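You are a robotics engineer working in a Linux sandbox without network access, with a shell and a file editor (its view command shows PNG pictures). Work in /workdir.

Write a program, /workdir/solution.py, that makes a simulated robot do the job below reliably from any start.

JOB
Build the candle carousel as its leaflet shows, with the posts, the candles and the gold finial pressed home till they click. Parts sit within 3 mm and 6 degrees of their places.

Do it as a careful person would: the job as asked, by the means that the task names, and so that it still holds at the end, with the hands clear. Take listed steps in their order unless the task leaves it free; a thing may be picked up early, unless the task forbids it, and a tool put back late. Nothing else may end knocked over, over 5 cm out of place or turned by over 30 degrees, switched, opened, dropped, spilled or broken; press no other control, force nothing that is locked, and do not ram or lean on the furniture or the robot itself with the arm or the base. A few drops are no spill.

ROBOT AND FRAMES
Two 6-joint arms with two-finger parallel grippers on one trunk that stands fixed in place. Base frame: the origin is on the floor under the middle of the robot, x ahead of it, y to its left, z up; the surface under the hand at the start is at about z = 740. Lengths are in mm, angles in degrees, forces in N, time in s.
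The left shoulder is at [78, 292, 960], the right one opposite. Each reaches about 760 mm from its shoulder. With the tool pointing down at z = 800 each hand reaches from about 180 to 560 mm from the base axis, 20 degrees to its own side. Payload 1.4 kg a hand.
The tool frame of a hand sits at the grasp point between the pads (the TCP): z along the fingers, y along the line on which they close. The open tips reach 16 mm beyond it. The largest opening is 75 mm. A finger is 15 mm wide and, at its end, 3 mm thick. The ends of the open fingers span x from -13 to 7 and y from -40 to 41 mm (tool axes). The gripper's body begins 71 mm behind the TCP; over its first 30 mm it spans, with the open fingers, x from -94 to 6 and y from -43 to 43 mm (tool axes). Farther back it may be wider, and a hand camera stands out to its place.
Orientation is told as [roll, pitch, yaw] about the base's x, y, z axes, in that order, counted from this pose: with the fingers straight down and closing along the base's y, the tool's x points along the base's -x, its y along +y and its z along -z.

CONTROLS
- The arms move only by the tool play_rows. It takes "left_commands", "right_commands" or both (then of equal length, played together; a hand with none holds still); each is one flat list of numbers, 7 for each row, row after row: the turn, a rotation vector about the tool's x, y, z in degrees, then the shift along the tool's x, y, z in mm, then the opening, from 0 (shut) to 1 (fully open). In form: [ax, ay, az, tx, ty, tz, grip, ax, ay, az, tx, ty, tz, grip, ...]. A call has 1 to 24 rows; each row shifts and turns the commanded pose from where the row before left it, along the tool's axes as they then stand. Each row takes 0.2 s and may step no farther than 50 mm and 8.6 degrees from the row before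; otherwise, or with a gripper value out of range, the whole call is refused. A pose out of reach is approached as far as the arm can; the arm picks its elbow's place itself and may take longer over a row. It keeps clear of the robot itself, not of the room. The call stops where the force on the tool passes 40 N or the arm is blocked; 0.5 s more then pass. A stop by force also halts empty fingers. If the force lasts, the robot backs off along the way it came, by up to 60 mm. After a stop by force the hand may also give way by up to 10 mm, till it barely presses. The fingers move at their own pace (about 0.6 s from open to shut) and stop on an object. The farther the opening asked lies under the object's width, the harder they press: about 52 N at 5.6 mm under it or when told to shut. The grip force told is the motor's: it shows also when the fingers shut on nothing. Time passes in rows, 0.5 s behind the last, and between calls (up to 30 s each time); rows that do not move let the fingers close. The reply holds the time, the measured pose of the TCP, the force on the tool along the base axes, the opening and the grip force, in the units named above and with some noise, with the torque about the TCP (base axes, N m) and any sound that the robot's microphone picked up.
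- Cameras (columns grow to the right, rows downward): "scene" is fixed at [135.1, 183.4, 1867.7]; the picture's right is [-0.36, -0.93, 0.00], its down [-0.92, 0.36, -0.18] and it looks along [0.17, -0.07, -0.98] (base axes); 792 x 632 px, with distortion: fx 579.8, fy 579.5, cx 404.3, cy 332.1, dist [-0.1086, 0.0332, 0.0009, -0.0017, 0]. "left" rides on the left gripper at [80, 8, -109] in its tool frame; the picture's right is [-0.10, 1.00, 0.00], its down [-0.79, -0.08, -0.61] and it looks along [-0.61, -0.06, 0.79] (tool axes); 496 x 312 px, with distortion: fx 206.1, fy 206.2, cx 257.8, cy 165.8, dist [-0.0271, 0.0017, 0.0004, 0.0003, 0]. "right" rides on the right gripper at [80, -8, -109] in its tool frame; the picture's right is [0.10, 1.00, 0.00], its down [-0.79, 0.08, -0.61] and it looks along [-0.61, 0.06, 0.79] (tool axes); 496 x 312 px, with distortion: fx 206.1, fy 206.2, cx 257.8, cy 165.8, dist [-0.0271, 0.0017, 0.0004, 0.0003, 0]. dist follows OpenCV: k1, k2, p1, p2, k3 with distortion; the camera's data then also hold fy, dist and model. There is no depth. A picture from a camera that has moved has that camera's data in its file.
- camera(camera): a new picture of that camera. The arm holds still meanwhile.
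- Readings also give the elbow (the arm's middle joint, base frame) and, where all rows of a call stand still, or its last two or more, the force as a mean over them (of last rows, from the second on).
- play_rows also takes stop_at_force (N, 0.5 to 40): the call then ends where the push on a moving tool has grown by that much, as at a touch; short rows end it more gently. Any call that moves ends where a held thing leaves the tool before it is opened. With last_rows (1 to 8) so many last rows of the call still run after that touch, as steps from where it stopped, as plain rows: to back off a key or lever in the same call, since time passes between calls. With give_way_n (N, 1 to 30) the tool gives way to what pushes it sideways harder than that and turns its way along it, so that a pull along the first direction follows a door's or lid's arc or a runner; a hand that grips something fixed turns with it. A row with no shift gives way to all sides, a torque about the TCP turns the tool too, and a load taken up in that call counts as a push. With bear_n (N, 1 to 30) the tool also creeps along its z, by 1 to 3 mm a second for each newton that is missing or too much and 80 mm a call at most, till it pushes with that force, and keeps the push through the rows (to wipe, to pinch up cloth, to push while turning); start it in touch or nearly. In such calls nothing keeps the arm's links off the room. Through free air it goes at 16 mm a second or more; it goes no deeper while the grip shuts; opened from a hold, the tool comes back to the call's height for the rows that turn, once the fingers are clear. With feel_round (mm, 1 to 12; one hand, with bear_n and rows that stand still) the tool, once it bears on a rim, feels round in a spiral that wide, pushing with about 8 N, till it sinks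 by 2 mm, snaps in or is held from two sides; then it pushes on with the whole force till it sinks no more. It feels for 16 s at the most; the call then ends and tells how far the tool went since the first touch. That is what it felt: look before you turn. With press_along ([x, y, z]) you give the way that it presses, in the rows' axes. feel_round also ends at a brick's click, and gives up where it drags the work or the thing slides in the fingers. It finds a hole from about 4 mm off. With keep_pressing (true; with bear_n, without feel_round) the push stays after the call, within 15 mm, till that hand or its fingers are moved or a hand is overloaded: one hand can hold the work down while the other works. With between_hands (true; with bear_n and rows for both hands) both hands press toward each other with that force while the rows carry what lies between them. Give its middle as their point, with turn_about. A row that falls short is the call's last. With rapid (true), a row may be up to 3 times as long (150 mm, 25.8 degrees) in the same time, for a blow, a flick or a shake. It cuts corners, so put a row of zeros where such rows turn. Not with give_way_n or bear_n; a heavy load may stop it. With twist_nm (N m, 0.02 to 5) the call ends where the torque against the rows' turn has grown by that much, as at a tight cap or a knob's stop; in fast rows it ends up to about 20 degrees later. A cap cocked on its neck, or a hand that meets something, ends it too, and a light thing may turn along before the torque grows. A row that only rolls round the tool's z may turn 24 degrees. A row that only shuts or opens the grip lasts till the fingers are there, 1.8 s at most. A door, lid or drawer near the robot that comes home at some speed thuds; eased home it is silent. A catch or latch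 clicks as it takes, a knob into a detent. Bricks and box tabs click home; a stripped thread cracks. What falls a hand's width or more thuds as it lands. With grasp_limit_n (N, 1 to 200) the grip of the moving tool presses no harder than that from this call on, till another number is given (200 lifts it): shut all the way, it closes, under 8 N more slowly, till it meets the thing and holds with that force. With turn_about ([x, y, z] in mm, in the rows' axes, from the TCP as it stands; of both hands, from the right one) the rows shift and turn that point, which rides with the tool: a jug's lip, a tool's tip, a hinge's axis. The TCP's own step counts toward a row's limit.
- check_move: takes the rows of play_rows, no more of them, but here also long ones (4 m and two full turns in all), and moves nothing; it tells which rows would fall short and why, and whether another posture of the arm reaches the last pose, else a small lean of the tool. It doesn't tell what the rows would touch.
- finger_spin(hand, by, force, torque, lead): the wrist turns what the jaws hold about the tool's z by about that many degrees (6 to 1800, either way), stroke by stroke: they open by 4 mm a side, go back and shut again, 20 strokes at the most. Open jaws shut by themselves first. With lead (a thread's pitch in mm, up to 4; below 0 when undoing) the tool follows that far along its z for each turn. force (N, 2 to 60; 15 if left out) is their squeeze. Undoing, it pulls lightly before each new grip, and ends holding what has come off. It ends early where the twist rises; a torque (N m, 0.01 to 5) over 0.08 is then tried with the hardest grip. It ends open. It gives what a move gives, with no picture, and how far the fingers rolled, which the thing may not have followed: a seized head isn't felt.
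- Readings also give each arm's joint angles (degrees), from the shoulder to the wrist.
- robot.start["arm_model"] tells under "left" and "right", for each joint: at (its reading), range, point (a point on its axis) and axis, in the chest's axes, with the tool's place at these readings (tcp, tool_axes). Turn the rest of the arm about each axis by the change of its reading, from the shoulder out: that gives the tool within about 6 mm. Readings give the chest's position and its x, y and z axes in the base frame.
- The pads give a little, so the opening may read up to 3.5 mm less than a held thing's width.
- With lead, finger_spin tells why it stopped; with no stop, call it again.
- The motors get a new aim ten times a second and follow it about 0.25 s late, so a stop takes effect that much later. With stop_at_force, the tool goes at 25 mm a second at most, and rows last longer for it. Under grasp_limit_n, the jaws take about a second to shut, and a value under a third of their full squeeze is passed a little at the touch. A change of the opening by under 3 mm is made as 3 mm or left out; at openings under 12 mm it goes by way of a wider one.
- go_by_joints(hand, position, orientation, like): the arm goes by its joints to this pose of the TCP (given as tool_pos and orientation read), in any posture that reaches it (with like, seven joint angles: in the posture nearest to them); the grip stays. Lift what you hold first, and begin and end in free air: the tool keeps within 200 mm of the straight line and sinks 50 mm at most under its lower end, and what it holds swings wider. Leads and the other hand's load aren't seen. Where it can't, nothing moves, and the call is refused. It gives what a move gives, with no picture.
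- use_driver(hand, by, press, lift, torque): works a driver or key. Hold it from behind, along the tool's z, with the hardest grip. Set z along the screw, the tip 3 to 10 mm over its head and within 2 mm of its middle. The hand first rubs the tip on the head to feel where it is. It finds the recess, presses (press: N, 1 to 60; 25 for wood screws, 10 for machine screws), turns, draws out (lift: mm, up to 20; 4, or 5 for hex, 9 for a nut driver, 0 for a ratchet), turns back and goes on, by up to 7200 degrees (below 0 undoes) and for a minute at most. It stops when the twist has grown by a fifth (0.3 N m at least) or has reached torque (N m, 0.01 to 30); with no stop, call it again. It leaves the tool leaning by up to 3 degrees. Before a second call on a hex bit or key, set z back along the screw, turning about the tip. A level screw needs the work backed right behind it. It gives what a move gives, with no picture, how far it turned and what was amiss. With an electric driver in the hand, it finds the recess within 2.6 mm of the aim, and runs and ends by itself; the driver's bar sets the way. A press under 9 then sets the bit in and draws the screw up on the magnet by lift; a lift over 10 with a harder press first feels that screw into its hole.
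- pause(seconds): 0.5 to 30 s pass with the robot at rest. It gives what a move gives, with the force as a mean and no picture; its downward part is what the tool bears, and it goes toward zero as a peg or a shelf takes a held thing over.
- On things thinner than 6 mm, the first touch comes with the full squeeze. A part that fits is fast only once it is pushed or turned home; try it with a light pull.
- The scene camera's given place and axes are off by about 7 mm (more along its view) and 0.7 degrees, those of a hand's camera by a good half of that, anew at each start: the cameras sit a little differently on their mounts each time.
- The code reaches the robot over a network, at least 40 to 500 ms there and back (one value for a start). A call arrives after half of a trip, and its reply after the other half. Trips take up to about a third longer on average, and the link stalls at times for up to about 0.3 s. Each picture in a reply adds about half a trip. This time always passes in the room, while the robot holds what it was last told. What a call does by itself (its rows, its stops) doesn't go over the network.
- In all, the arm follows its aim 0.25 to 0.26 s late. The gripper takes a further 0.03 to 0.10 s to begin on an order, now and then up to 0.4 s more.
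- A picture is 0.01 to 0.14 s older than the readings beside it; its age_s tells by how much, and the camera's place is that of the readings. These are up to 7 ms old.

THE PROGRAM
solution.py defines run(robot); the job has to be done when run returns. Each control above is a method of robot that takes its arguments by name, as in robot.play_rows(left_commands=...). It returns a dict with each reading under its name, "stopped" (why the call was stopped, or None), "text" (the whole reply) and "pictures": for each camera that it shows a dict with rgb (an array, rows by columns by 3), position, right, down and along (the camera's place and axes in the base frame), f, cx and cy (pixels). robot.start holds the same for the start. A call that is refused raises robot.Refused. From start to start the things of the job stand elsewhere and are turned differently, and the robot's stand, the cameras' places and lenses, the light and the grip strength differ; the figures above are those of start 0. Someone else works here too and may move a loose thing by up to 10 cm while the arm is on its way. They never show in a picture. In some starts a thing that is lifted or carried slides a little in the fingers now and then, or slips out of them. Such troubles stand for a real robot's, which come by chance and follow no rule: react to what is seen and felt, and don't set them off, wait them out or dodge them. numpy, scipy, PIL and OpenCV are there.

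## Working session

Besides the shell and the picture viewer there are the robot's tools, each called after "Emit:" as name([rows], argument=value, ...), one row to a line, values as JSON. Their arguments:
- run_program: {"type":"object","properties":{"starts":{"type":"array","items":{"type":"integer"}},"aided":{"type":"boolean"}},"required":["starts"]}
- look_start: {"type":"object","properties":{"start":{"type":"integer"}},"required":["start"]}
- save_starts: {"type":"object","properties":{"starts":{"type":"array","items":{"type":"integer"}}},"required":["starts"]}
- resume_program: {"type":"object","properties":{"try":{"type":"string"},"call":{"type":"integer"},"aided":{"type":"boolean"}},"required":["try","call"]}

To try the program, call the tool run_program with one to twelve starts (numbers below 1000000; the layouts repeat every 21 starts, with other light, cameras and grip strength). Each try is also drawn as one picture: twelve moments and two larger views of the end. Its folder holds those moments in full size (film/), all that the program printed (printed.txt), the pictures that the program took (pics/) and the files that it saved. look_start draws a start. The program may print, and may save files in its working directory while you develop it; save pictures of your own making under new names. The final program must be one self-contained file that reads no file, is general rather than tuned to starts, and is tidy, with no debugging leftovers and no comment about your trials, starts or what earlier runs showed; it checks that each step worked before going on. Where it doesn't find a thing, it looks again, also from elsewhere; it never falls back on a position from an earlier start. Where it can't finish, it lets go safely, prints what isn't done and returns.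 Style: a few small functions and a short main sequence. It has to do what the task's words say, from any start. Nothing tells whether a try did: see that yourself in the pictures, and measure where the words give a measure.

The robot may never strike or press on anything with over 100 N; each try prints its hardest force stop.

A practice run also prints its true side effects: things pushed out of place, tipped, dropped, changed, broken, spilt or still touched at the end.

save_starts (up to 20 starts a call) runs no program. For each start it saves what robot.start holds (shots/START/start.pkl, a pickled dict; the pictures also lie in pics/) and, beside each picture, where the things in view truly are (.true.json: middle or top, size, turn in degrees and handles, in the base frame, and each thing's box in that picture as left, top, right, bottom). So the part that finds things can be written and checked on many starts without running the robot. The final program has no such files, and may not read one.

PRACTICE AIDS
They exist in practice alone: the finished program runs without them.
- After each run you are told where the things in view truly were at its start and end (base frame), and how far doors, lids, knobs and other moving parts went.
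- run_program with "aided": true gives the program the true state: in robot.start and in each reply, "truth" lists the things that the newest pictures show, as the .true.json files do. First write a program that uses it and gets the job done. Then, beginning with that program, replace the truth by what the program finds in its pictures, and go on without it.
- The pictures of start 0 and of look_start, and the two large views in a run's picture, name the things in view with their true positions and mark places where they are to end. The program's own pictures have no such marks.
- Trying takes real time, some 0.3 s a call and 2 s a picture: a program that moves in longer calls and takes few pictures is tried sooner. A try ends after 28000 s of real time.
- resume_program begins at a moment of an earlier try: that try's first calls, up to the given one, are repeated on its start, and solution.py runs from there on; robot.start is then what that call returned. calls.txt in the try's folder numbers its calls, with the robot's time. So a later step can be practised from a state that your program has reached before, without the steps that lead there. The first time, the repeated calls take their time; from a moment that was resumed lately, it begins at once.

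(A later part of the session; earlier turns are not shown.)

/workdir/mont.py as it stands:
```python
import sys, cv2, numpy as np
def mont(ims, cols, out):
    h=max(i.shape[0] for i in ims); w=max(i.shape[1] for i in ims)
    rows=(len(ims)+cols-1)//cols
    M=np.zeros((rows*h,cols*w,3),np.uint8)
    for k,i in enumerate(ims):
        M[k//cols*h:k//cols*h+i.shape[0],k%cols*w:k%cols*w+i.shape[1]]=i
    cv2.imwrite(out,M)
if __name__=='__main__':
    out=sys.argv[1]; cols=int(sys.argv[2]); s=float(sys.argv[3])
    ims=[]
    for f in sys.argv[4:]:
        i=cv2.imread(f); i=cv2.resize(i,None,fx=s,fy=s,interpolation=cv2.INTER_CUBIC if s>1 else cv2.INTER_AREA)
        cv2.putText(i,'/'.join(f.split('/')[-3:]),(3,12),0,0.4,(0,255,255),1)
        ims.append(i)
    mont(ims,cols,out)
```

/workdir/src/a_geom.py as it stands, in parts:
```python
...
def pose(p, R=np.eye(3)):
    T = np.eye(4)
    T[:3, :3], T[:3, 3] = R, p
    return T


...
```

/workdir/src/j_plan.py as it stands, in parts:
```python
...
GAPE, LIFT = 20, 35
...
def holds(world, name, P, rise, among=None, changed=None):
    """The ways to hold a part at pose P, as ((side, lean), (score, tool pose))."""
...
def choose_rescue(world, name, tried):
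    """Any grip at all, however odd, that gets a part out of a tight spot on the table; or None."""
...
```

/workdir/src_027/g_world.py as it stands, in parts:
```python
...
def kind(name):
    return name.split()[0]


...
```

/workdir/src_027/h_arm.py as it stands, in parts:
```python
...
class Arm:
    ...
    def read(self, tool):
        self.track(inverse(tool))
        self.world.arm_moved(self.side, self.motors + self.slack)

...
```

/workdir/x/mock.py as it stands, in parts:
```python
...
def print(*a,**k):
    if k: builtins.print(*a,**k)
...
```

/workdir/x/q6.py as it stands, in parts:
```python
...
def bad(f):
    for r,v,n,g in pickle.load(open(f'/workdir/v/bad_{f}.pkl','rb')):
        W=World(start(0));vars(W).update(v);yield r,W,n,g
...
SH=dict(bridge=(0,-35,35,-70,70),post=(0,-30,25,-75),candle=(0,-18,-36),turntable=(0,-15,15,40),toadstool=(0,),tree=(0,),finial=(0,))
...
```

```bash
cd /workdir && cat src/l_shop.py src/i_room.py src/h_arm.py
```

```text
# ---------------------------------------------------------------- looking round

class Trouble(Exception):
    """A step did not go as planned."""


THINGS = BIG + ["toadstool 1", "toadstool 2", "tree", "finial", "post 1", "post 2",
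                "candle 1", "candle 2", "candle 3", "candle 4"]
# Places on the table at which a hand's camera is pointed in turn, to cover all that the arms can reach.
LOOKOUTS = [(440, 230), (480, -200), (400, 450), (330, 30), (560, 40), (330, -400), (570, 400), (570, -380), (260, 280)]
SAFE_HEIGHT = TABLE + 190


class Shop:
    """The robot at the table, with what it knows."""

    def __init__(self, robot):
        self.robot, self.world = robot, World(robot.start)
        self.arms = {side: Arm(robot, self.world, side) for side in SIDES}
        self.parked, self.hands_seen, self.clicked, self.last_seen, self.tried = set(), set(), set(), {}, Counter()

    def travel(self, side, T, floor=TABLE, step=36.0):
        """Takes a hand and what it holds to pose T, round everything else."""
        world, arm = self.world, self.arms[side]
        held = world.children(side)
        load = carry(world.relative(side, held[0]), world.shape(held[0]).skin[::3]) if held else ()
        room = Room(world, side, max(T[0, 3], arm.pose()[0, 3]) + 35, floor)
        way = room.route(arm.pose(), T, hand_shape(side, round(max(arm.opening, arm.width))), load)
        if way is None:
            raise Trouble(f"the {side} hand has no free way")
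        self.parked.discard(side)
        reply = arm.glide(way, step)
        log('   travel', side, len(way), 'err', gap(T, arm.pose())[:3], 't', reply['t'], heard(reply))  #D
        if reply["stopped"] or np.linalg.norm(gap(T, arm.pose())[:3]) > 25:
            arm.take_stand()
            raise Trouble(f"the {side} hand did not arrive")

    def try_travel(self, side, T):
        with suppress(Trouble):
            self.travel(side, T)
            return True
        return False

    def back_off(self, side):
        """Draws a hand away from the work: straight up if it holds a part, else the roomiest way."""
        arm, held = self.arms[side], self.world.children(side)
        T, hand = arm.pose(), self.world.hands[side]
        room = Room(self.world, side, T[0, 3] + 35)
        ways = [(0, rise_from(held[0])), (0, 20)] if held else [(65, 0), (35, 35), (0, 60), (0, 35), (30, 0)]
        ends = [lifted(T @ pose([0, 0, -back]), up) for back, up in ways]
        narrows = [min(room.clearance(nudged(T, gap(T, X) * share), hand) for share in (0.3, 0.6, 1)) for X in ends]
        if max(narrows) > -50:
            arm.move(ends[np.argmax(np.minimum(narrows, 0 if held else 30))], step=12)

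    def park(self, *sides):
        for side in sides:
            if side not in self.parked:
                bearing = (105 if side == "left" else -105) * DEG
                self.travel(side, pose(SHOULDERS[side] + rz(bearing) @ [290, 0, 75], facing(bearing, 15 * DEG)))
                self.parked.add(side)

    def use(self, side):
        """Clears the table for one arm."""
        self.park(*(other for other in SIDES if other != side))
        return self.arms[side]

    def view(self, point, distance, floor=TABLE):
        """Points one hand's camera at a place from about this distance. Gives that hand's side."""
        options = []
        for side in (side for side in SIDES if not self.world.children(side)):
            room, hand = Room(self.world, side, 0, floor), hand_shape(side, 75)
            bearing = np.arctan2(*(point - SHOULDERS[side])[1::-1])
            for tilt, aside, farther in product((0, 12, 25, 40), (0, -25, 25, -50, 50), (1, 1.2, 1.5)):
                R, ray = (facing(bearing + aside * DEG, angle * DEG) for angle in (tilt, tilt + 20))
                T = pose(point - farther * distance * ray[:, 2] - R @ self.world.stated_mount[side][:3, 3], R)
                cost = abs(tilt - 20) + abs(aside) / 2 + 100 * farther + np.linalg.norm(point - SHOULDERS[side]) / 5
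                options.append((cost, room, hand, T))
        for _, room, hand, T in sorted(options, key=lambda option: option[0]):
            if room.reserve(T)[1] > 8 and room.clearance(T, hand) > 22:
                self.use(room.side).opening = 75
                self.travel(room.side, T, floor)
                return room.side
        raise Trouble("no hand can look there")

    def picture(self, side):
        """A picture from a hand's camera, or with side "scene" from the fixed one."""
        if side == "scene":
            return Picture(self.robot.camera(camera=side)["pictures"][side], self.world.tints[side])
        picture, state = self.arms[side].picture(), (side, round(self.arms[side].width / 12))
        if state not in self.hands_seen:
            self.hands_seen.add(state)
            self.world.observe(picture, side + " camera", side)
        return picture

    def look(self, side, *names, spins=()):
        """Brings the poses of some things up to date. Gives, for those in view, the share that was found.

        spins tells which of them may have turned on the spot, and by how many degrees."""
        world, picture, camera, shares = self.world, self.picture(side), side + " camera", {}
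        out, before = [], freeze(self)  #D
        for name in names:
            e, e2 = world.relative(camera, name), world.relative(world.parent[name], name)  #D
            if world.parent[name] == side and kind(name) in LONG:
                world.follow_slide(picture, camera, name)
            shares[name] = world.observe(picture, camera, name)
            if name in spins and find_spin(world, picture, camera, name, spins[name]):
                shares[name] = world.observe(picture, camera, name)
            if shares[name] is not None: out.append(f'{name} {shares[name]:.2f} ' + '%.1f/%.1f' % tuple(np.linalg.norm(carry(a, world.shape(name).middle) - carry(b, world.shape(name).middle)) for a, b in ((e, world.relative(camera, name)), (e2, world.relative(world.parent[name], name)))))  #D
        snap(self, side, 'look', before=before, names=names, spins=spins); log('   look', len(LOG) - 1, ', '.join(out))  #D
        return {name: share for name, share in shares.items() if share is not None}

    def follow_up(self, picture, camera, name):
        """Looks for a thing that does not show as expected: it may have turned on the spot, or moved.

        A mounted part is given up only where a hand's camera shows what it sat on, and the seat empty."""
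        world, parent, nearby = self.world, self.world.parent[name], camera != "scene camera"
        if kind(name) in FIGURES and parent == "turntable" and nearby:
            find_spin(world, picture, camera, parent, 180)
        elif name == "fan":
            find_spin(world, picture, camera, name, 23)
        found = world.observe(picture, camera, name)
        if found is None or found >= (0.25 if parent else FOUND):
            return
        if "base" in world.chain(parent):
            gone = found < 0.15 and (world.observe(picture, camera, parent) or 0) >= FOUND
        else:
            gone = not search(world, picture, camera, name) and found < 0.2 and not parent
        if gone and nearby and not world.children(name):
            self.lose(name)

    def survey(self, side):
        """Checks everything that a camera shows, and looks for what is missing or has moved."""
        world, picture, camera = self.world, self.picture(side), side + " camera"
        before = freeze(self)  #D
        shares = {name: world.observe(picture, camera, name) for name in self.known()}
        log('   survey', side, len(LOG), ', '.join(f'{n} {f:.2f}' for n, f in shares.items() if f is not None))  #D
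        for name, found in shares.items():
            if found is not None and found < FOUND and world.parent[name] not in SIDES and name not in self.clicked:
                self.follow_up(picture, camera, name)
        for name in self.missing():
            search(world, picture, camera, name)
        if side == "scene" and "base" in world.parent and set(world.children("base")) <= {"turntable"}:
            find_spin(world, picture, camera, "base", 90)
            world.observe(picture, camera, "base")
        snap(self, side, 'survey', before=before)  #D

    def known(self):
        """The things whose places are known, each after what it stands on."""
        names = [name for name in THINGS if name in self.world.parent]
        return sorted(names, key=lambda name: len(self.world.chain(name)))

    def missing(self):
        return [name for name in THINGS if name not in self.world.parent]

    def lose(self, name):
        self.last_seen[name] = self.world.pose(name)[:2, 3]
        self.world.forget(name)

    def find_missing(self, first=()):
        """Looks from one place after the other until everything is found."""
        for point in [*(self.last_seen[name] for name in self.missing() if name in self.last_seen), *first, *LOOKOUTS]:
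            if self.missing():
                with suppress(Trouble):
                    self.survey(self.view(np.r_[point, TABLE], 340, SAFE_HEIGHT))

    def take_stock(self):
        self.survey("scene")
        self.park(*SIDES)
        for name in self.world.children(None):
            self.lose(name)
        self.world.reset("scene camera", SCENE_DOUBT)
        self.survey("scene")
        for point in LOOKOUTS[:2]:
            self.survey(self.view(np.r_[point, TABLE], 340, SAFE_HEIGHT))
        self.find_missing([self.world.pose("block")[:2, 3]] if "block" in self.world.parent else [])

    def inspect(self, name):
        """Looks closely at a thing that does not simply stand on the table, to be sure how it lies."""
        side = self.view(carry(self.world.pose(name), self.world.shape(name).middle), 200)
        self.lose(name)
        self.survey(side)
        if name not in self.world.parent:
            raise Trouble(f"the {name} is not where it was")


# ---------------------------------------------------------------- keeping clear

LEAFLET_FOOT, LEAFLET_LEAN = 615.0, 0.5
# The corners of the shelf that bears the arms, and balls round the hand that the robot keeps off its own body.
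SHELF = np.array([[-200, -423, 786], [153, 423, 852]])
BALLS = np.array([(-82, 40, -68, 30), (-82, -40, -68, 30), (-44, 0, -166, 48), (87, 0, -123, 22)])
# For a way, in order of choice: the berth it gives to things, and how wide it has to get soon after a narrow end.
DEMANDS = [(28, 6), (15, 6), (28, -99), (15, -99), (5, -99)]


def links(q, T, side):
    """The arm's links and the camera as capsules (end, end, radius), for joint angles q and tool pose T."""
    wrist = carry(T, -WRIST_TO_TCP)
    pitch, forearm = rz(q[0]) @ ry(q[1] + q[2] + q[3]), rz(q[0]) @ ry(q[1] + q[2])
    knuckle = wrist + 74 * pitch[:, 2]
    camera = carry(T, [87, 8 if side == "left" else -8, -119])
    return [(wrist, wrist + 55 * pitch[:, 0], 44), (wrist, knuckle, 44),
            (knuckle, knuckle - forearm @ [245, 0, 30], 48),
            (camera, camera, 25), (camera, carry(T, [-20, 0, -135]), 8)]


def distance_to(capsule, points):
    a, b, radius = capsule
    share = np.clip((points - a) @ (b - a) / ((b - a) @ (b - a) + 1e-9), 0, 1)
    return np.linalg.norm(points - a - share[:, None] * (b - a), axis=1) - radius


def off_body(points, side):
    """How far points are from the robot's shelf and from the foot of one arm."""
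    beyond = np.maximum(SHELF[0] - points, points - SHELF[1])
    shelf = np.linalg.norm(np.maximum(beyond, 0), axis=1) + np.minimum(beyond.max(1), 0)
    return np.minimum(shelf, distance_to((SHOULDERS[side] - 110 * UP, SHOULDERS[side] + 20 * UP, 47), points))


class Room:
    """The things round an arm, as points on their surfaces."""

    def __init__(self, world, side, reach=0.0, floor=TABLE, changed=None):
        """reach: the leaflet stands beyond this x. changed: other poses for some things."""
        self.world, self.side, self.floor = world, side, floor
        self.wall = max(LEAFLET_FOOT, reach)
        poses = {name: world.pose(name) for name in world.things() if side not in world.chain(name)} | (changed or {})
        self.points = np.vstack([SHELF] + [carry(T, world.shape(name).skin) for name, T in poses.items()])
        self.tree = cKDTree(self.points)

    def free(self, points):
        """How far points are from the table and from the leaning leaflet."""
        ahead = self.wall + LEAFLET_LEAN * (points[:, 2] - TABLE) - points[:, 0]
        return np.minimum(points[:, 2] - self.floor, ahead / np.hypot(1, LEAFLET_LEAN))

    def reserve(self, T):
        """Joint angles for tool pose T, and how many degrees they stay off their stops."""
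        q = self.world.solve(self.side, T)
        return q, min(margin(q), margin(q + self.world.bend(self.side, q, self.world.state)))

    def clearance(self, T, hand, load=(), tips=0.0):
        """The least gap, up to 30 mm, between the room and the arm with its load; negative if T is out of reach.

        The fingertips count as farther from the table by tips."""
        q, reserve = self.reserve(T)
        if reserve < 3:
            return reserve - 100
        corners, capsules = carry(T, hand.extent), links(q, T, self.side)
        as_read = pose(SHOULDERS[self.side]) @ forward(q)
        gaps = [30, self.free(corners + np.outer(hand.extent[:, 2] > -20, tips * UP)).min(),
                off_body(carry(as_read, hand.extent), self.side).min() - 7,
                (off_body(carry(as_read, BALLS[:, :3]), self.side) - BALLS[:, 3]).min()]
        if len(load):
            load = carry(T, load)
            gaps += [self.free(load).min(), off_body(load, self.side).min(),
                     self.tree.query(load, distance_upper_bound=30)[0].min()]
        for a, b, radius in capsules:
            near = self.points[self.tree.query_ball_point((a + b) / 2, np.linalg.norm(b - a) / 2 + radius + 30)]
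            gaps += [self.free(np.array([a, b])).min() - radius, distance_to((a, b, radius), near).min(initial=30)]
        near = carry(inv(T), self.points[self.tree.query_ball_point(carry(T, hand.middle), hand.radius + 30)])
        near = near[(abs(near - hand.middle) < hand.extent.max(0) - hand.middle + 30).all(1)]
        return min(gaps + [(near @ planes[:, :3].T + planes[:, 3]).max(1).min(initial=30) for planes, _ in hand.hulls])

    def hidden(self, T, point):
        """From 0 to 1, how badly things stand between a point on an upright part and the camera at tool pose T."""
        eye = carry(T, self.world.stated_mount[self.side][:3, 3])
        line = eye + np.outer(np.linspace(0.1, 0.9, 24), point - eye)
        line = line[np.hypot(*(line - point)[:, :2].T) > 26]
        return ramp(self.tree.query(line)[0].min(initial=30), 10, 5)

    def within_reach(self, T):
        """Tool pose T, or one near it with the wrist bent no farther than it can."""
        q = self.reserve(T)[0]
        limit = min(JOINT_RANGE[1, 3], WRIST_FOLD + q[2]) - max(0, self.world.bend(self.side, q, self.world.state)[3])
        q[3] = min(q[3], limit - 6 * DEG)
        return self.world.tool_at(self.side, q)

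    def exits(self, T, hand, load):
        """Joint angles at tool pose T, and at places behind, beside and above it."""
        beside = max((pose([*step, 0]) @ T for step in around(8, 25)), key=lambda X: self.clearance(X, hand, load))
        feet = [T, T @ pose([0, 0, -40]), T @ pose([0, 0, -90]), beside]
        places = [T] + [self.within_reach(lifted(X, up)) for X, up in product(feet, (0, 35, 75, 130, 200))][1:]
        bearing = self.reserve(T)[0][0]
        aloft = [pose(rz(bearing) @ [out, 0, up], facing(bearing, 25 * DEG))
                 for out, up in product((300, 380, 460), (20, 90))]
        return [self.reserve(X)[0] for X in places] + [inverse(X) for X in aloft]

    def route(self, a, b, hand, load=()):
        """Joint angles that lead from pose a to pose b round whatever stands between, or None.

        Near a and b the way may be as narrow as it is there, but one that soon widens is preferred."""
        ends = [(T[:3, 3], self.clearance(T, hand, load)) for T in (a, b)]
        stops = np.array(self.exits(a, hand, load) + self.exits(b, hand, load)[::-1])

        def passable(q, berth, wide):
            T = self.world.tool_at(self.side, q)
            for place, narrow in ends:
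                way = np.linalg.norm(T[:3, 3] - place)
                widening = max(0.15 * max(0, way - 60), min(0.25 * way, max(0, wide - narrow + 3)))
                berth = min(berth, narrow - 3 + widening)
            return self.clearance(T, hand, load) >= berth

        def joined(i, j, demand):
            shares = np.linspace(0, 1, int(stride(stops[i], stops[j]) / 12) + 3)[1:-1]
            return all(passable(stops[i] + share * (stops[j] - stops[i]), *demand)
                       for share in sorted(shares, key=lambda share: share * 7.3 % 1))

        demands = [(28, 20), (15, 15)] * bool(stride(stops[0], stops[-1]) > 150) + DEMANDS
        for demand in demands if ends[1][1] > -50 else ():
            if joined(0, -1, demand):
                return stops[-1:]
            usable = [True] + [passable(q, *demand) for q in stops[1:-1]] + [True]
            lengths, checked = (stride(stops[:, None], stops) + 30) * np.outer(usable, usable), set()
            while (after := dijkstra(lengths, indices=len(stops) - 1, return_predecessors=True)[1])[0] >= 0:
                way = [0]
                while after[way[-1]] >= 0:
                    way.append(after[way[-1]])
                for i, j in zip(way, way[1:]):
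                    if (i, j) not in checked and not joined(i, j, demand):
                        lengths[i, j] = lengths[j, i] = 0
                        break
                    checked.add((i, j))
                else:
                    return stops[way[1:]]
        return None


# ---------------------------------------------------------------- moving an arm

def eased(length, step):
    """The shares of a way for rows of about this step, slowing down at the end."""
    count = int(length / step) + 1
    return np.r_[1:count, count - np.array([0.4, 0.1, 0] if length > 10 * count else [0])] / count


class Arm:
    """Moves one arm to true poses, making up for the friction, backlash and softness of its joints."""

    def __init__(self, robot, world, side):
        self.robot, self.world, self.side = robot, world, side
        self.motors = inverse(tool_reading(robot.start, side))
        self.slack, self.way = np.zeros(6), np.zeros(6)
        self.lag = np.c_[FRICTION, np.zeros((6, 2))]
        self.doubt = np.array([np.diag([0.2 * f, 0.1 * DEG, 0.25 * DEG]) ** 2 for f in FRICTION])
        self.opening = self.width = 75.0
        self.reply, self.aim, self.clicked = robot.start, tool_reading(robot.start, side), False
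        self.take_stand()

    def pose(self):
        return self.world.pose(self.side)

    def take_stand(self):
        """Makes the pose that the arm is in its aim, unless the robot refuses that."""
        reading = tool_reading(self.reply, self.side)
        with suppress(self.robot.Refused):
            self.note(self.robot.go_by_joints(hand=self.side, position=list(self.reply[self.side + "_tool_pos"]),
                                              orientation=list(self.reply[self.side + "_orientation"])))
            self.aim, self.way = reading, np.zeros(6)
        if self.reply["stopped"]:
            self.aim = tool_reading(self.reply, self.side)

    def track(self, motors):
        self.slack = np.clip(self.slack - (motors - self.motors), -BACKLASH, BACKLASH)
        self.motors = motors

    def read(self, tool):
        self.track(inverse(tool))
        self.world.arm_moved(self.side, self.motors + self.slack)

    def listen(self, reply):
        self.clicked |= any(sound in line for line in reply["text"].splitlines() if line.startswith("heard")
                            for sound in ("snap", "click"))
        return reply

    def note(self, reply):
        self.reply, self.width = self.listen(reply), reply[self.side + "_opening"]
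        self.read(tool_reading(reply, self.side))
        self.world.hands[self.side] = hand_shape(self.side, round(self.width * 4) / 4)

    def play(self, aims):
        """Sends the tool's aim through these poses, a row for each."""
        rows = []
        for aim in aims:
            start, change = self.aim, gap(self.aim, aim)
            count = int(max(np.linalg.norm(change[:3]) / 49, np.linalg.norm(change[3:]) / (8.4 * DEG))) + 1
            for share in np.arange(1, count + 1) / count:
                step, self.aim = inv(self.aim) @ nudged(start, change * share), nudged(start, change * share)
                rows += [*(turn_of(step[:3, :3]) / DEG), *step[:3, 3], self.opening / 75]
        for first in range(0, len(rows), 7 * 24):
            commands = [float(v) for v in rows[first:first + 7 * 24]]
            self.note(self.robot.play_rows(**{self.side + "_commands": commands}))
            astray = self.reply["stopped"] or "out of reach" in self.reply["text"]
            if astray:
                break
        reply = self.reply
        if astray:
            log('   ASTRAY', reply["stopped"], heard(reply))  #D
            self.take_stand()
        return reply

    def grip(self, opening):
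        self.opening = opening
        return self.play([self.aim])

    def lag_rates(self, q):
        """What the joints' lag behind their aim depends on: way of motion, a constant, and the weight they bear."""
        return np.c_[self.way, np.ones(6), leverage(q)]

    def follow(self, path, forces=None, point=np.zeros(3), rest=1):
        """Moves the joints through a path of angles, exerting these forces at a point of the tool's frame."""
        links, slack, aims = self.motors + self.slack, self.slack, []
        self.way = np.zeros(6)
        for number, q in enumerate(path):
            moving = np.abs(q - links) > 0.1 * DEG
            self.way, links = np.where(moving, np.sign(q - links), self.way), np.where(moving, q, links)
            aim = q + np.where(self.way, self.way * BACKLASH, -slack) + (self.lag * self.lag_rates(q)).sum(1)
            if forces is not None:
                aim += deflection(q, forces[number], point)
            aims.append(forward(np.clip(aim, JOINT_RANGE[0] + DEG, JOINT_RANGE[1] - DEG)))
            self.track(links - np.where(self.way, -self.way * BACKLASH, slack))
        return self.play(aims + aims[-1:] * rest)

    def creep(self, joint, angle):
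        """Turns one joint slowly by a small angle, while friction holds the others."""
        aim, start = inverse(self.aim) - 0.4 * self.way * self.lag[:, 0], self.motors + self.slack
        self.way = np.eye(6)[joint] * np.sign(angle)
        ends = start + self.way * BACKLASH + (self.lag * self.lag_rates(start)).sum(1)
        first, aims = min(1, 0.11 * DEG / abs(angle)), []
        for share in (0, 0.5, 0.8, 1, 1):
            aim[joint] = ends[joint] + angle * (first + share * (1 - first))
            aims.append(forward(aim))
        return self.play(aims)

    def relax(self):
        """Stops pushing on whatever the hand touches."""
        self.follow([self.motors + self.slack])

    def learn_lag(self):
        """Learns from how far the joints stayed behind their aim after a free move."""
        rates = self.lag_rates(self.motors)
        surprise = inverse(self.aim) - self.motors - (self.lag * rates).sum(1)
        for joint in np.flatnonzero((self.way != 0) & (np.abs(surprise) < 1.2 * DEG)):
            self.doubt[joint] += np.eye(3) * (0.015 * DEG) ** 2
            shared = self.doubt[joint] @ rates[joint]
            gain = shared / (rates[joint] @ shared + (0.2 * DEG) ** 2)
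            self.lag[joint] += gain * surprise[joint]
            self.doubt[joint] -= np.outer(gain, shared)

    def line(self, goal, step):
        """Joint angles on the straight way to a pose."""
        here, end = self.pose(), self.world.solve(self.side, goal)
        return [self.world.solve(self.side, nudged(here, gap(here, goal) * share))
                for share in eased(stride(self.motors, end), step)]

    def move(self, goal, step):
        """A straight move through free air."""
        reply = self.follow(self.line(goal, step))
        self.learn_lag()
        return reply

    def settle(self, goal):
        """Corrects the tool's place, aiming beyond the goal where the arm stays short. Gives the mm that are left."""
        beyond = np.zeros(3)
        for count in range(4):
            off = gap(self.pose(), goal)[:3]
            left = np.abs(off @ goal[:3, :3]).max()
            log('   grasp err', off)  #D
            if left < 2.2 or count == 3:
                return left
            beyond = np.clip(beyond + 0.6 * off * (count > 0), -7, 7)
            self.move(pose(beyond) @ goal, 10)

    def glide(self, stops, step):
        """A move through free air by way of some sets of joint angles."""
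        reply = self.follow([p + share * (q - p) for p, q in zip([self.motors, *stops], stops)
                             for share in eased(stride(p, q), step)])
        self.learn_lag()
        return reply

    def picture(self):
        """A picture from the hand's camera, taken at rest."""
        for _ in range(3):
            data = self.listen(self.robot.camera(camera=self.side))["pictures"][self.side]
            picture = Picture(data, self.world.tints[self.side])
            before = forward(self.motors)
            self.read(pose(-SHOULDERS[self.side]) @ picture.stated @ inv(self.world.stated_mount[self.side]))
            if np.linalg.norm(gap(before, forward(self.motors)) * doubts(1, 200 / DEG, 200 / DEG)) < 1.2:
                break
        return picture
```

```bash
cd /workdir && cat x/mock.py x/main.py x/r6.py x/q6.py final.py; cat x/l.sh
```

```text
# kinematic dry run of the whole logic with an ideal arm and an oracle for vision
exec(open('/workdir/x/q2.py').read().split("if __name__")[0])
from scipy.spatial.transform import Rotation as Rot
class Mock:
    class Refused(Exception): pass
    def __init__(s,st):
        s.start=st;s.T={x:tool_reading(st,x) for x in SIDES};s.o={x:75. for x in SIDES};s.t=0;s.last=None;s.shop=None
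    def rep(s,text=''):
        r=dict(t=round(s.t,1),stopped=None,text=text)
        for x in SIDES:
            r[x+'_tool_pos']=s.T[x][:3,3]+SHOULDERS[x];r[x+'_orientation']=Rot.from_matrix(s.T[x][:3,:3]@DOWNWARD).as_euler('xyz')/DEG;r[x+'_opening']=s.o[x];r[x+'_contact_force']=0;r[x+'_grip_force']=0
        return r
    def go_by_joints(s,**k): return s.rep()
    def play_rows(s,**k):
        for x in SIDES:
            for r in np.reshape(k.get(x+'_commands',[]),(-1,7)):
                s.T[x]=s.T[x]@pose(r[3:6],turn(r[:3]*DEG));s.t+=.2
                s.o[x]=r[6]*75 if r[6] else s.shop.wanted
        s.t+=.6;return s.rep()
LINES=[]
def log(*w): LINES.append(' '.join(map(str,w)))
import builtins
def print(*a,**k):
    if k: builtins.print(*a,**k)
FRICTION=FRICTION*1e-6;BACKLASH=BACKLASH*0
def freeze(*a): pass
def snap(*a,**k): pass
def _press(s): s.arm.clicked=True
Seating.press=_press
class B(Builder):
    def look(s,side,*n,**k): return dict.fromkeys(n,1)
    def find_hold(s,n,**k): pass
    def lose(s,n): pass
    def survey(s,side): pass
    def picture(s,side): pass
    def inspect(s,name): s.view(carry(s.world.pose(name),s.world.shape(name).middle),200)
    def reach_for(s,name,*a): s.wanted=PARTS[kind(name)].width-1;super().reach_for(name,*a)
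_route=Room.route
def route(s,a,b,hand,load=()):
    r=_route(s,a,b,hand,load)
    if r is None and sys._getframe(1).f_code.co_name=='travel': log('no route',sys._getframe(2).f_code.co_name,*['%s c%.0f r%.0f q%s'%(T[:3,3].round(),s.clearance(T,hand,load),s.reserve(T)[1],(s.reserve(T)[0]/DEG).round()) for T in (a,b)])
    return r
Room.route=route
def dry(s):
    m=Mock(start(s));b=B(m);m.shop=b;W=world_of(s)
    if 'block' not in W.parent:
        W.put('block',None,pose([520,-140,740],rz(-1.5)),doubts(1))
        for n,p in zip(('post 1','post 2','candle 1','candle 2','candle 3','candle 4'),((0,30),(60,30),(-60,-30),(0,-30),(60,-30),(-60,30))): W.put(n,'block',pose([*p,5]),doubts(.5,.5))
    for n in W.things(): b.world.put(n,W.parent[n],W.anchor[n],doubts(.3))
    for a in b.arms.values(): a.learn_lag=lambda:0
    LINES.clear();t0=time.time()
    try: b.build();b.review();b.clear_hands()
    except Exception as e:
        import traceback;LINES.append('TROUBLE '+(repr(e) if isinstance(e,RuntimeError) else traceback.format_exc()[-420:]))
    print(s,'%.0fs cpu %.0fs sim'%(time.time()-t0,m.t),'OPEN' if b.open_steps() else 'ok','|'.join(l.strip().split(' t ')[0].replace('toadstool','toad').replace('left','l').replace('right','r') for l in LINES if l.startswith(('TROUBLE','relay','move base','  spin','finial','no ','the ')) or 'v' in sys.argv and not l.startswith('   ')),flush=True)
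if __name__=='__main__':
    for s in sys.argv[1:]:
        if s!='v': dry(int(s))
def run(robot):
    builder = Builder(robot)
    builder.build()
    builder.review()
    builder.build()
    builder.clear_hands()
    left = [name for names, _, _ in builder.open_steps() for name in names]
    print(f"Not done: {', '.join(left)}." if left else "The carousel is built.")
class Overtime(BaseException): pass
def run(robot):
    try:
        spy=Spy(robot);spy.Refused=robot.Refused
        builder=Builder(spy);builder.build();log('BUILT',spy.last.get('t'));builder.review();builder.build();builder.clear_hands();print('OPEN',[n for s in builder.open_steps() for n in s[0]])
    except Overtime: print('OVERTIME')
    except Exception:
        import traceback;traceback.print_exc(file=sys.stdout)
    finally: dump()
# what would help the cases with no grip?
exec(open('/workdir/x/t8.py').read().split("if __name__=='__main__':\n    W=")[0])
def log(*a): pass
def bad(f):
    for r,v,n,g in pickle.load(open(f'/workdir/v/bad_{f}.pkl','rb')):
        W=World(start(0));vars(W).update(v);yield r,W,n,g
def anyhold(W,n,leans,shifts=(0,),gape=20,skews=range(-30,31,15)):
    P=W.pose(n);floor=carry(P,W.shape(n).extent)[:,2].min();ax=np.array([1,0,0]) if n=='bridge' else UP
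    for side in SIDES:
        room=Room(W,side,P[0,3]+35);hand=hand_shape(side,PARTS[kind(n)].width+gape)
        for sh in shifts:
            for lean in leans:
                for T in tool_poses(n,P@pose(ax*sh),hold(n,lean),skews):
                    T=off_floor(T,floor)
                    if T[2,2]<-.2 and comfort(room,T,LIFT)>0 and elbow_room(room,T,hand,LIFT)>0: return True
    return False
SH=dict(bridge=(0,-35,35,-70,70),post=(0,-30,25,-75),candle=(0,-18,-36),turntable=(0,-15,15,40),toadstool=(0,),tree=(0,),finial=(0,))
if __name__=='__main__':
    res=Counter()
    for r,W,n,g in bad(sys.argv[1]):
        k=kind(n);al=range(-45,46,15) if W.pose(n)[2,2]>.7 else range(15,166,15)
        a=anyhold(W,n,al);b=a or anyhold(W,n,al,SH[k]);c=b or anyhold(W,n,al,SH[k],10);d=c or anyhold(W,n,al,SH[k],20,(-45,45))
        res[k,'n']+=1
        for t,v in zip('abcd',(a,b,c,d)): res[k,t]+=not v
    for k in SH:
        if res[k,'n']: print(k,'none',res[k,'n'],'any lean',res[k,'a'],'+shift',res[k,'b'],'+gape10',res[k,'c'],'+skew45',res[k,'d'])
import glob,ast
src=''.join(open(f).read() for f in sorted(glob.glob('/workdir/src/*.py')))+'\n\n'+open('/workdir/x/main.py').read()
lines=src.split('\n');out=[]
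for l in lines:
    if l.endswith('#D'): continue
    if l=='' and len(out)>1 and out[-1]=='' and out[-2]=='': continue
    out.append(l)
src='\n'.join(out)
import re
src=re.sub(r'\n\n\n(    (def|@) )',r'\n\n\1',src)
ast.parse(src);open('/workdir/solution.py','w').write(src)
print(len(out),'lines; long:',[i+1 for i,l in enumerate(src.split('\n')) if len(l)>120])
#!/bin/bash
# l.sh RUN [from [to]] : compact log (line numbers of the raw log)
sed -n "${2:-1},${3:-\$}p" runs/$1*/log.txt | sed 's/  */ /g; s/toadstool/toad/g; s/turntable/tt/g; s/\[ /[/g; s/candle /c/g; s/ \]/]/g' | grep -v "${X:-^ travel\|^ miss\|^ creep\|^ grasp\|^ width\|^ lifted}" | cut -c1-${W:-170}
```

```bash
cd /workdir && (timeout 560 python3 x/mock.py 0 1 2 3 4 5 6 7 8 9 > v/mock_a.txt 2>&1 & timeout 560 python3 x/mock.py 10 11 12 13 14 15 16 17 18 19 20 > v/mock_b.txt 2>&1; wait); cat v/mock_a.txt v/mock_b.txt | cut -c1-400
```

```text
0 47s cpu 585s sim ok spin -114.78688132958642 l 12|finial 90 l 45
1 46s cpu 575s sim ok finial 102 l 84|finial regrip l 25
2 48s cpu 537s sim ok finial 106 l 70|finial regrip l 25
3 46s cpu 618s sim ok spin -151.68722304936327 r 16|finial 106 l 70|finial regrip l 25
4 66s cpu 723s sim ok move base [ 0. 15.  0.  0.  0.  0.]|spin 156.66154718577715 l 15|finial None|relay (np.float64(94.05399761602311), 'l', -84) [349.85 -29.85 749.27] [-0.7  0.7  0.1]|finial 103 r 56|finial regrip l 25
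5 52s cpu 610s sim ok finial 104 l 56|finial regrip r 25
6 41s cpu 551s sim ok spin 120.16650445445742 r 13|finial 101 r 84|finial regrip r 25
7 52s cpu 608s sim ok move base [-15.   0.   0.   0.   0.   0.]|spin -61.63895947277056 l 7|finial None|relay (np.float64(101.9846446485954), 'l', 115) [366.08 240.   749.27] [0.99 0.   0.1 ]|finial 105 l 70|finial regrip l 25
8 46s cpu 553s sim ok move base [ 0.  0.  0.  0.  0. 14.]|spin 147.79855474299507 l 16|finial 103 l 56|finial regrip l 25
9 41s cpu 580s sim ok finial 103 l 56|finial regrip r 25
10 61s cpu 596s sim ok spin 123.97735746628038 l 13|finial 68 l 84|finial regrip l 25
11 57s cpu 595s sim ok spin 151.43514519851536 l 16|finial 100 l 62|finial regrip l 25
12 58s cpu 648s sim ok spin -107.59978574127153 l 12|finial 66 l 45|relay (np.float64(95.08484888549953), 'l', 100) [390.15 -10.15 749.27] [ 0.7 -0.7  0.1]|finial 103 r 62|finial regrip l 25
13 56s cpu 636s sim ok spin 127.32472708231292 l 14|finial 106 l 84|finial regrip l 35
14 45s cpu 581s sim ok spin -98.78991093719857 l 11|finial 106 l 62|finial regrip l 25
15 62s cpu 616s sim ok move base [-15.  15.   0.   0.   0.  26.]|spin -115.18163756148748 l 13|finial 101 l 84|finial regrip l 25
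16 57s cpu 647s sim ok move base [-30.   0.   0.   0.   0.  14.]|spin -129.9953442024209 l 14|relay (np.float64(110.394406682269), 'r', 25) [360.  140.  739.2] [0. 0. 1.]|finial 92 l 84|finial regrip l 35
17 65s cpu 634s sim ok move base [-30.  15.   0.   0.   0. -45.]|spin -126.51781320055977 r 13|finial 105 l 56|finial regrip r 35
18 44s cpu 589s sim ok finial 106 l 56|finial regrip l 25
19 45s cpu 579s sim ok move base [ 0.  0.  0.  0.  0. 14.]|finial 99 l 56|finial regrip l 25
```

```bash
cd /workdir && head -12 x/dev.py; head -8 x/q2.py; grep -l "move base" runs/027*/log.txt runs/024*/log.txt; cat x/t8.py | head -30
```

```text
import sys,glob,pickle,json,inspect,os
os.environ['OMP_NUM_THREADS']=os.environ['OPENBLAS_NUM_THREADS']='1'
sys.path[:0]=['/workdir','/workdir/x']
for f in sorted(glob.glob('/workdir/src/*.py')): exec(compile(open(f).read(),f,'exec'))
from mont import mont
from scipy.spatial import cKDTree
np.set_printoptions(precision=2,suppress=True,linewidth=170)
def defaults(f): return {k:v.default for k,v in inspect.signature(f).parameters.items()}
def truth(s):
    th={}
    for c in ('scene','left','right'):
        for t in json.load(open(f'/workdir/shots/{s}/pics/000_{c}.true.json'))['things']: th[(t['name'],tuple(t['centre']))]=t
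exec(open('/workdir/x/dev.py').read());exec(open('/workdir/x/aid.py').read());import copy
def world_of(s):
    th={}
    for k in (s%21,s%21+21):
        if k<40:
            for t in truth(k): th[(t['name'],tuple(t['centre']))]=t
    th=list(th.values());W=World(start(s));put_truth(W,[t for t in th if NAMES.get(t['name']) not in('post','candle')])
    for n,p in zip(('post 1','post 2','candle 1','candle 2','candle 3','candle 4'),((0,30),(60,30),(-60,-30),(0,-30),(60,-30),(-60,30))):
runs/027_start19/log.txt
runs/027_start205/log.txt
runs/027_start206/log.txt
runs/027_start218/log.txt
runs/027_start59/log.txt
runs/027_start62/log.txt
runs/024_start204/log.txt
runs/024_start205/log.txt
runs/024_start206/log.txt
runs/024_start208/log.txt
runs/024_start217/log.txt
runs/024_start218/log.txt
exec(open('/workdir/x/c1.py').read().rsplit("if __na"+"me__",1)[0]);exec(open('/workdir/x/aid.py').read())
def world_at(run,i,s):
    e=load(run)[i];W=World(start(s));Wv,A,rest=pickle.loads(e['before']);vars(W).update(Wv);return W
if __name__=='__main__':
    W=world_at('022_start22',121,22);goal=W.pose('base')@pose([0,0,150]);print(goal[:3,3],W.pose('bridge')[:3,3])
    print('seat',{k:round(v[0]) for k,v in seatings(W,'bridge',goal).items()});print('pick',{k:round(v[0]) for k,v in holds(W,'bridge',W.pose('bridge'),64)})
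    for side in SIDES:
        room=Room(W,side,goal[0,3]+35,changed={'bridge':goal})
        for lean in (25,35,42,48,55):
            for T in tool_poses('bridge',goal,hold('bridge',lean)):
                q,r=room.reserve(T);q2,r2=room.reserve(lifted(T,76))
                if r>-15: print(side,lean,(q/DEG).round(),'%.0f'%r,(q2/DEG).round(),'%.0f'%r2,'clear %.1f %.1f'%(room.clearance(T,hand_shape(side,48)),room.clearance(lifted(T,64),hand_shape(side,48))))
    for i in (4,):
        W=world_at('022_start22',i,22);print(buildable(W,W.pose('base')),W.pose('base')[:3,3],{k:round(v[0]) for k,v in seatings(W,'bridge',W.pose('base')@pose([0,0,150])).items()})
    W=world_at('022_start22',121,22);print([(s,(W.state[W.rows[s+' offsets']]/DEG).round(1)) for s in SIDES])
    W=world_at('022_start22',4,22);print([(s,(W.state[W.rows[s+' offsets']]/DEG).round(1)) for s in SIDES])
```

```bash
cd /workdir && cat > x/q7.py <<'E'
exec(open('/workdir/x/q6.py').read().split("if __name__=='__main__':\n    res")[0])
import time
res=Counter();t0=time.time();tm=0
for r,W,n,g in bad(sys.argv[1]):
    k=kind(n);res[k,'n']+=1
    usual=any(holds(W,n,W.pose(n),LIFT));res[k,'usual']+=usual
    if not usual:
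        t=time.time();G=choose_rescue(W,n,Counter());tm=max(tm,time.time()-t);res[k,'resc']+=G is not None
    if time.time()-t0>250: break
for k in SH:
    if res[k,'n']: print(k,res[k,'n'],'usual',res[k,'usual'],'rescued',res[k,'resc'])
print('max time',tm)
E
(python3 x/q7.py m0 > v/a.txt 2>&1 & python3 x/q7.py d0 > v/b.txt 2>&1; wait); cat v/a.txt v/b.txt
```

```text
bridge 4 usual 0 rescued 4
max time 0.17083311080932617
post 49 usual 0 rescued 32
candle 48 usual 0 rescued 31
turntable 15 usual 0 rescued 11
toadstool 26 usual 0 rescued 6
tree 46 usual 0 rescued 25
finial 35 usual 0 rescued 7
max time 0.5587484836578369
```

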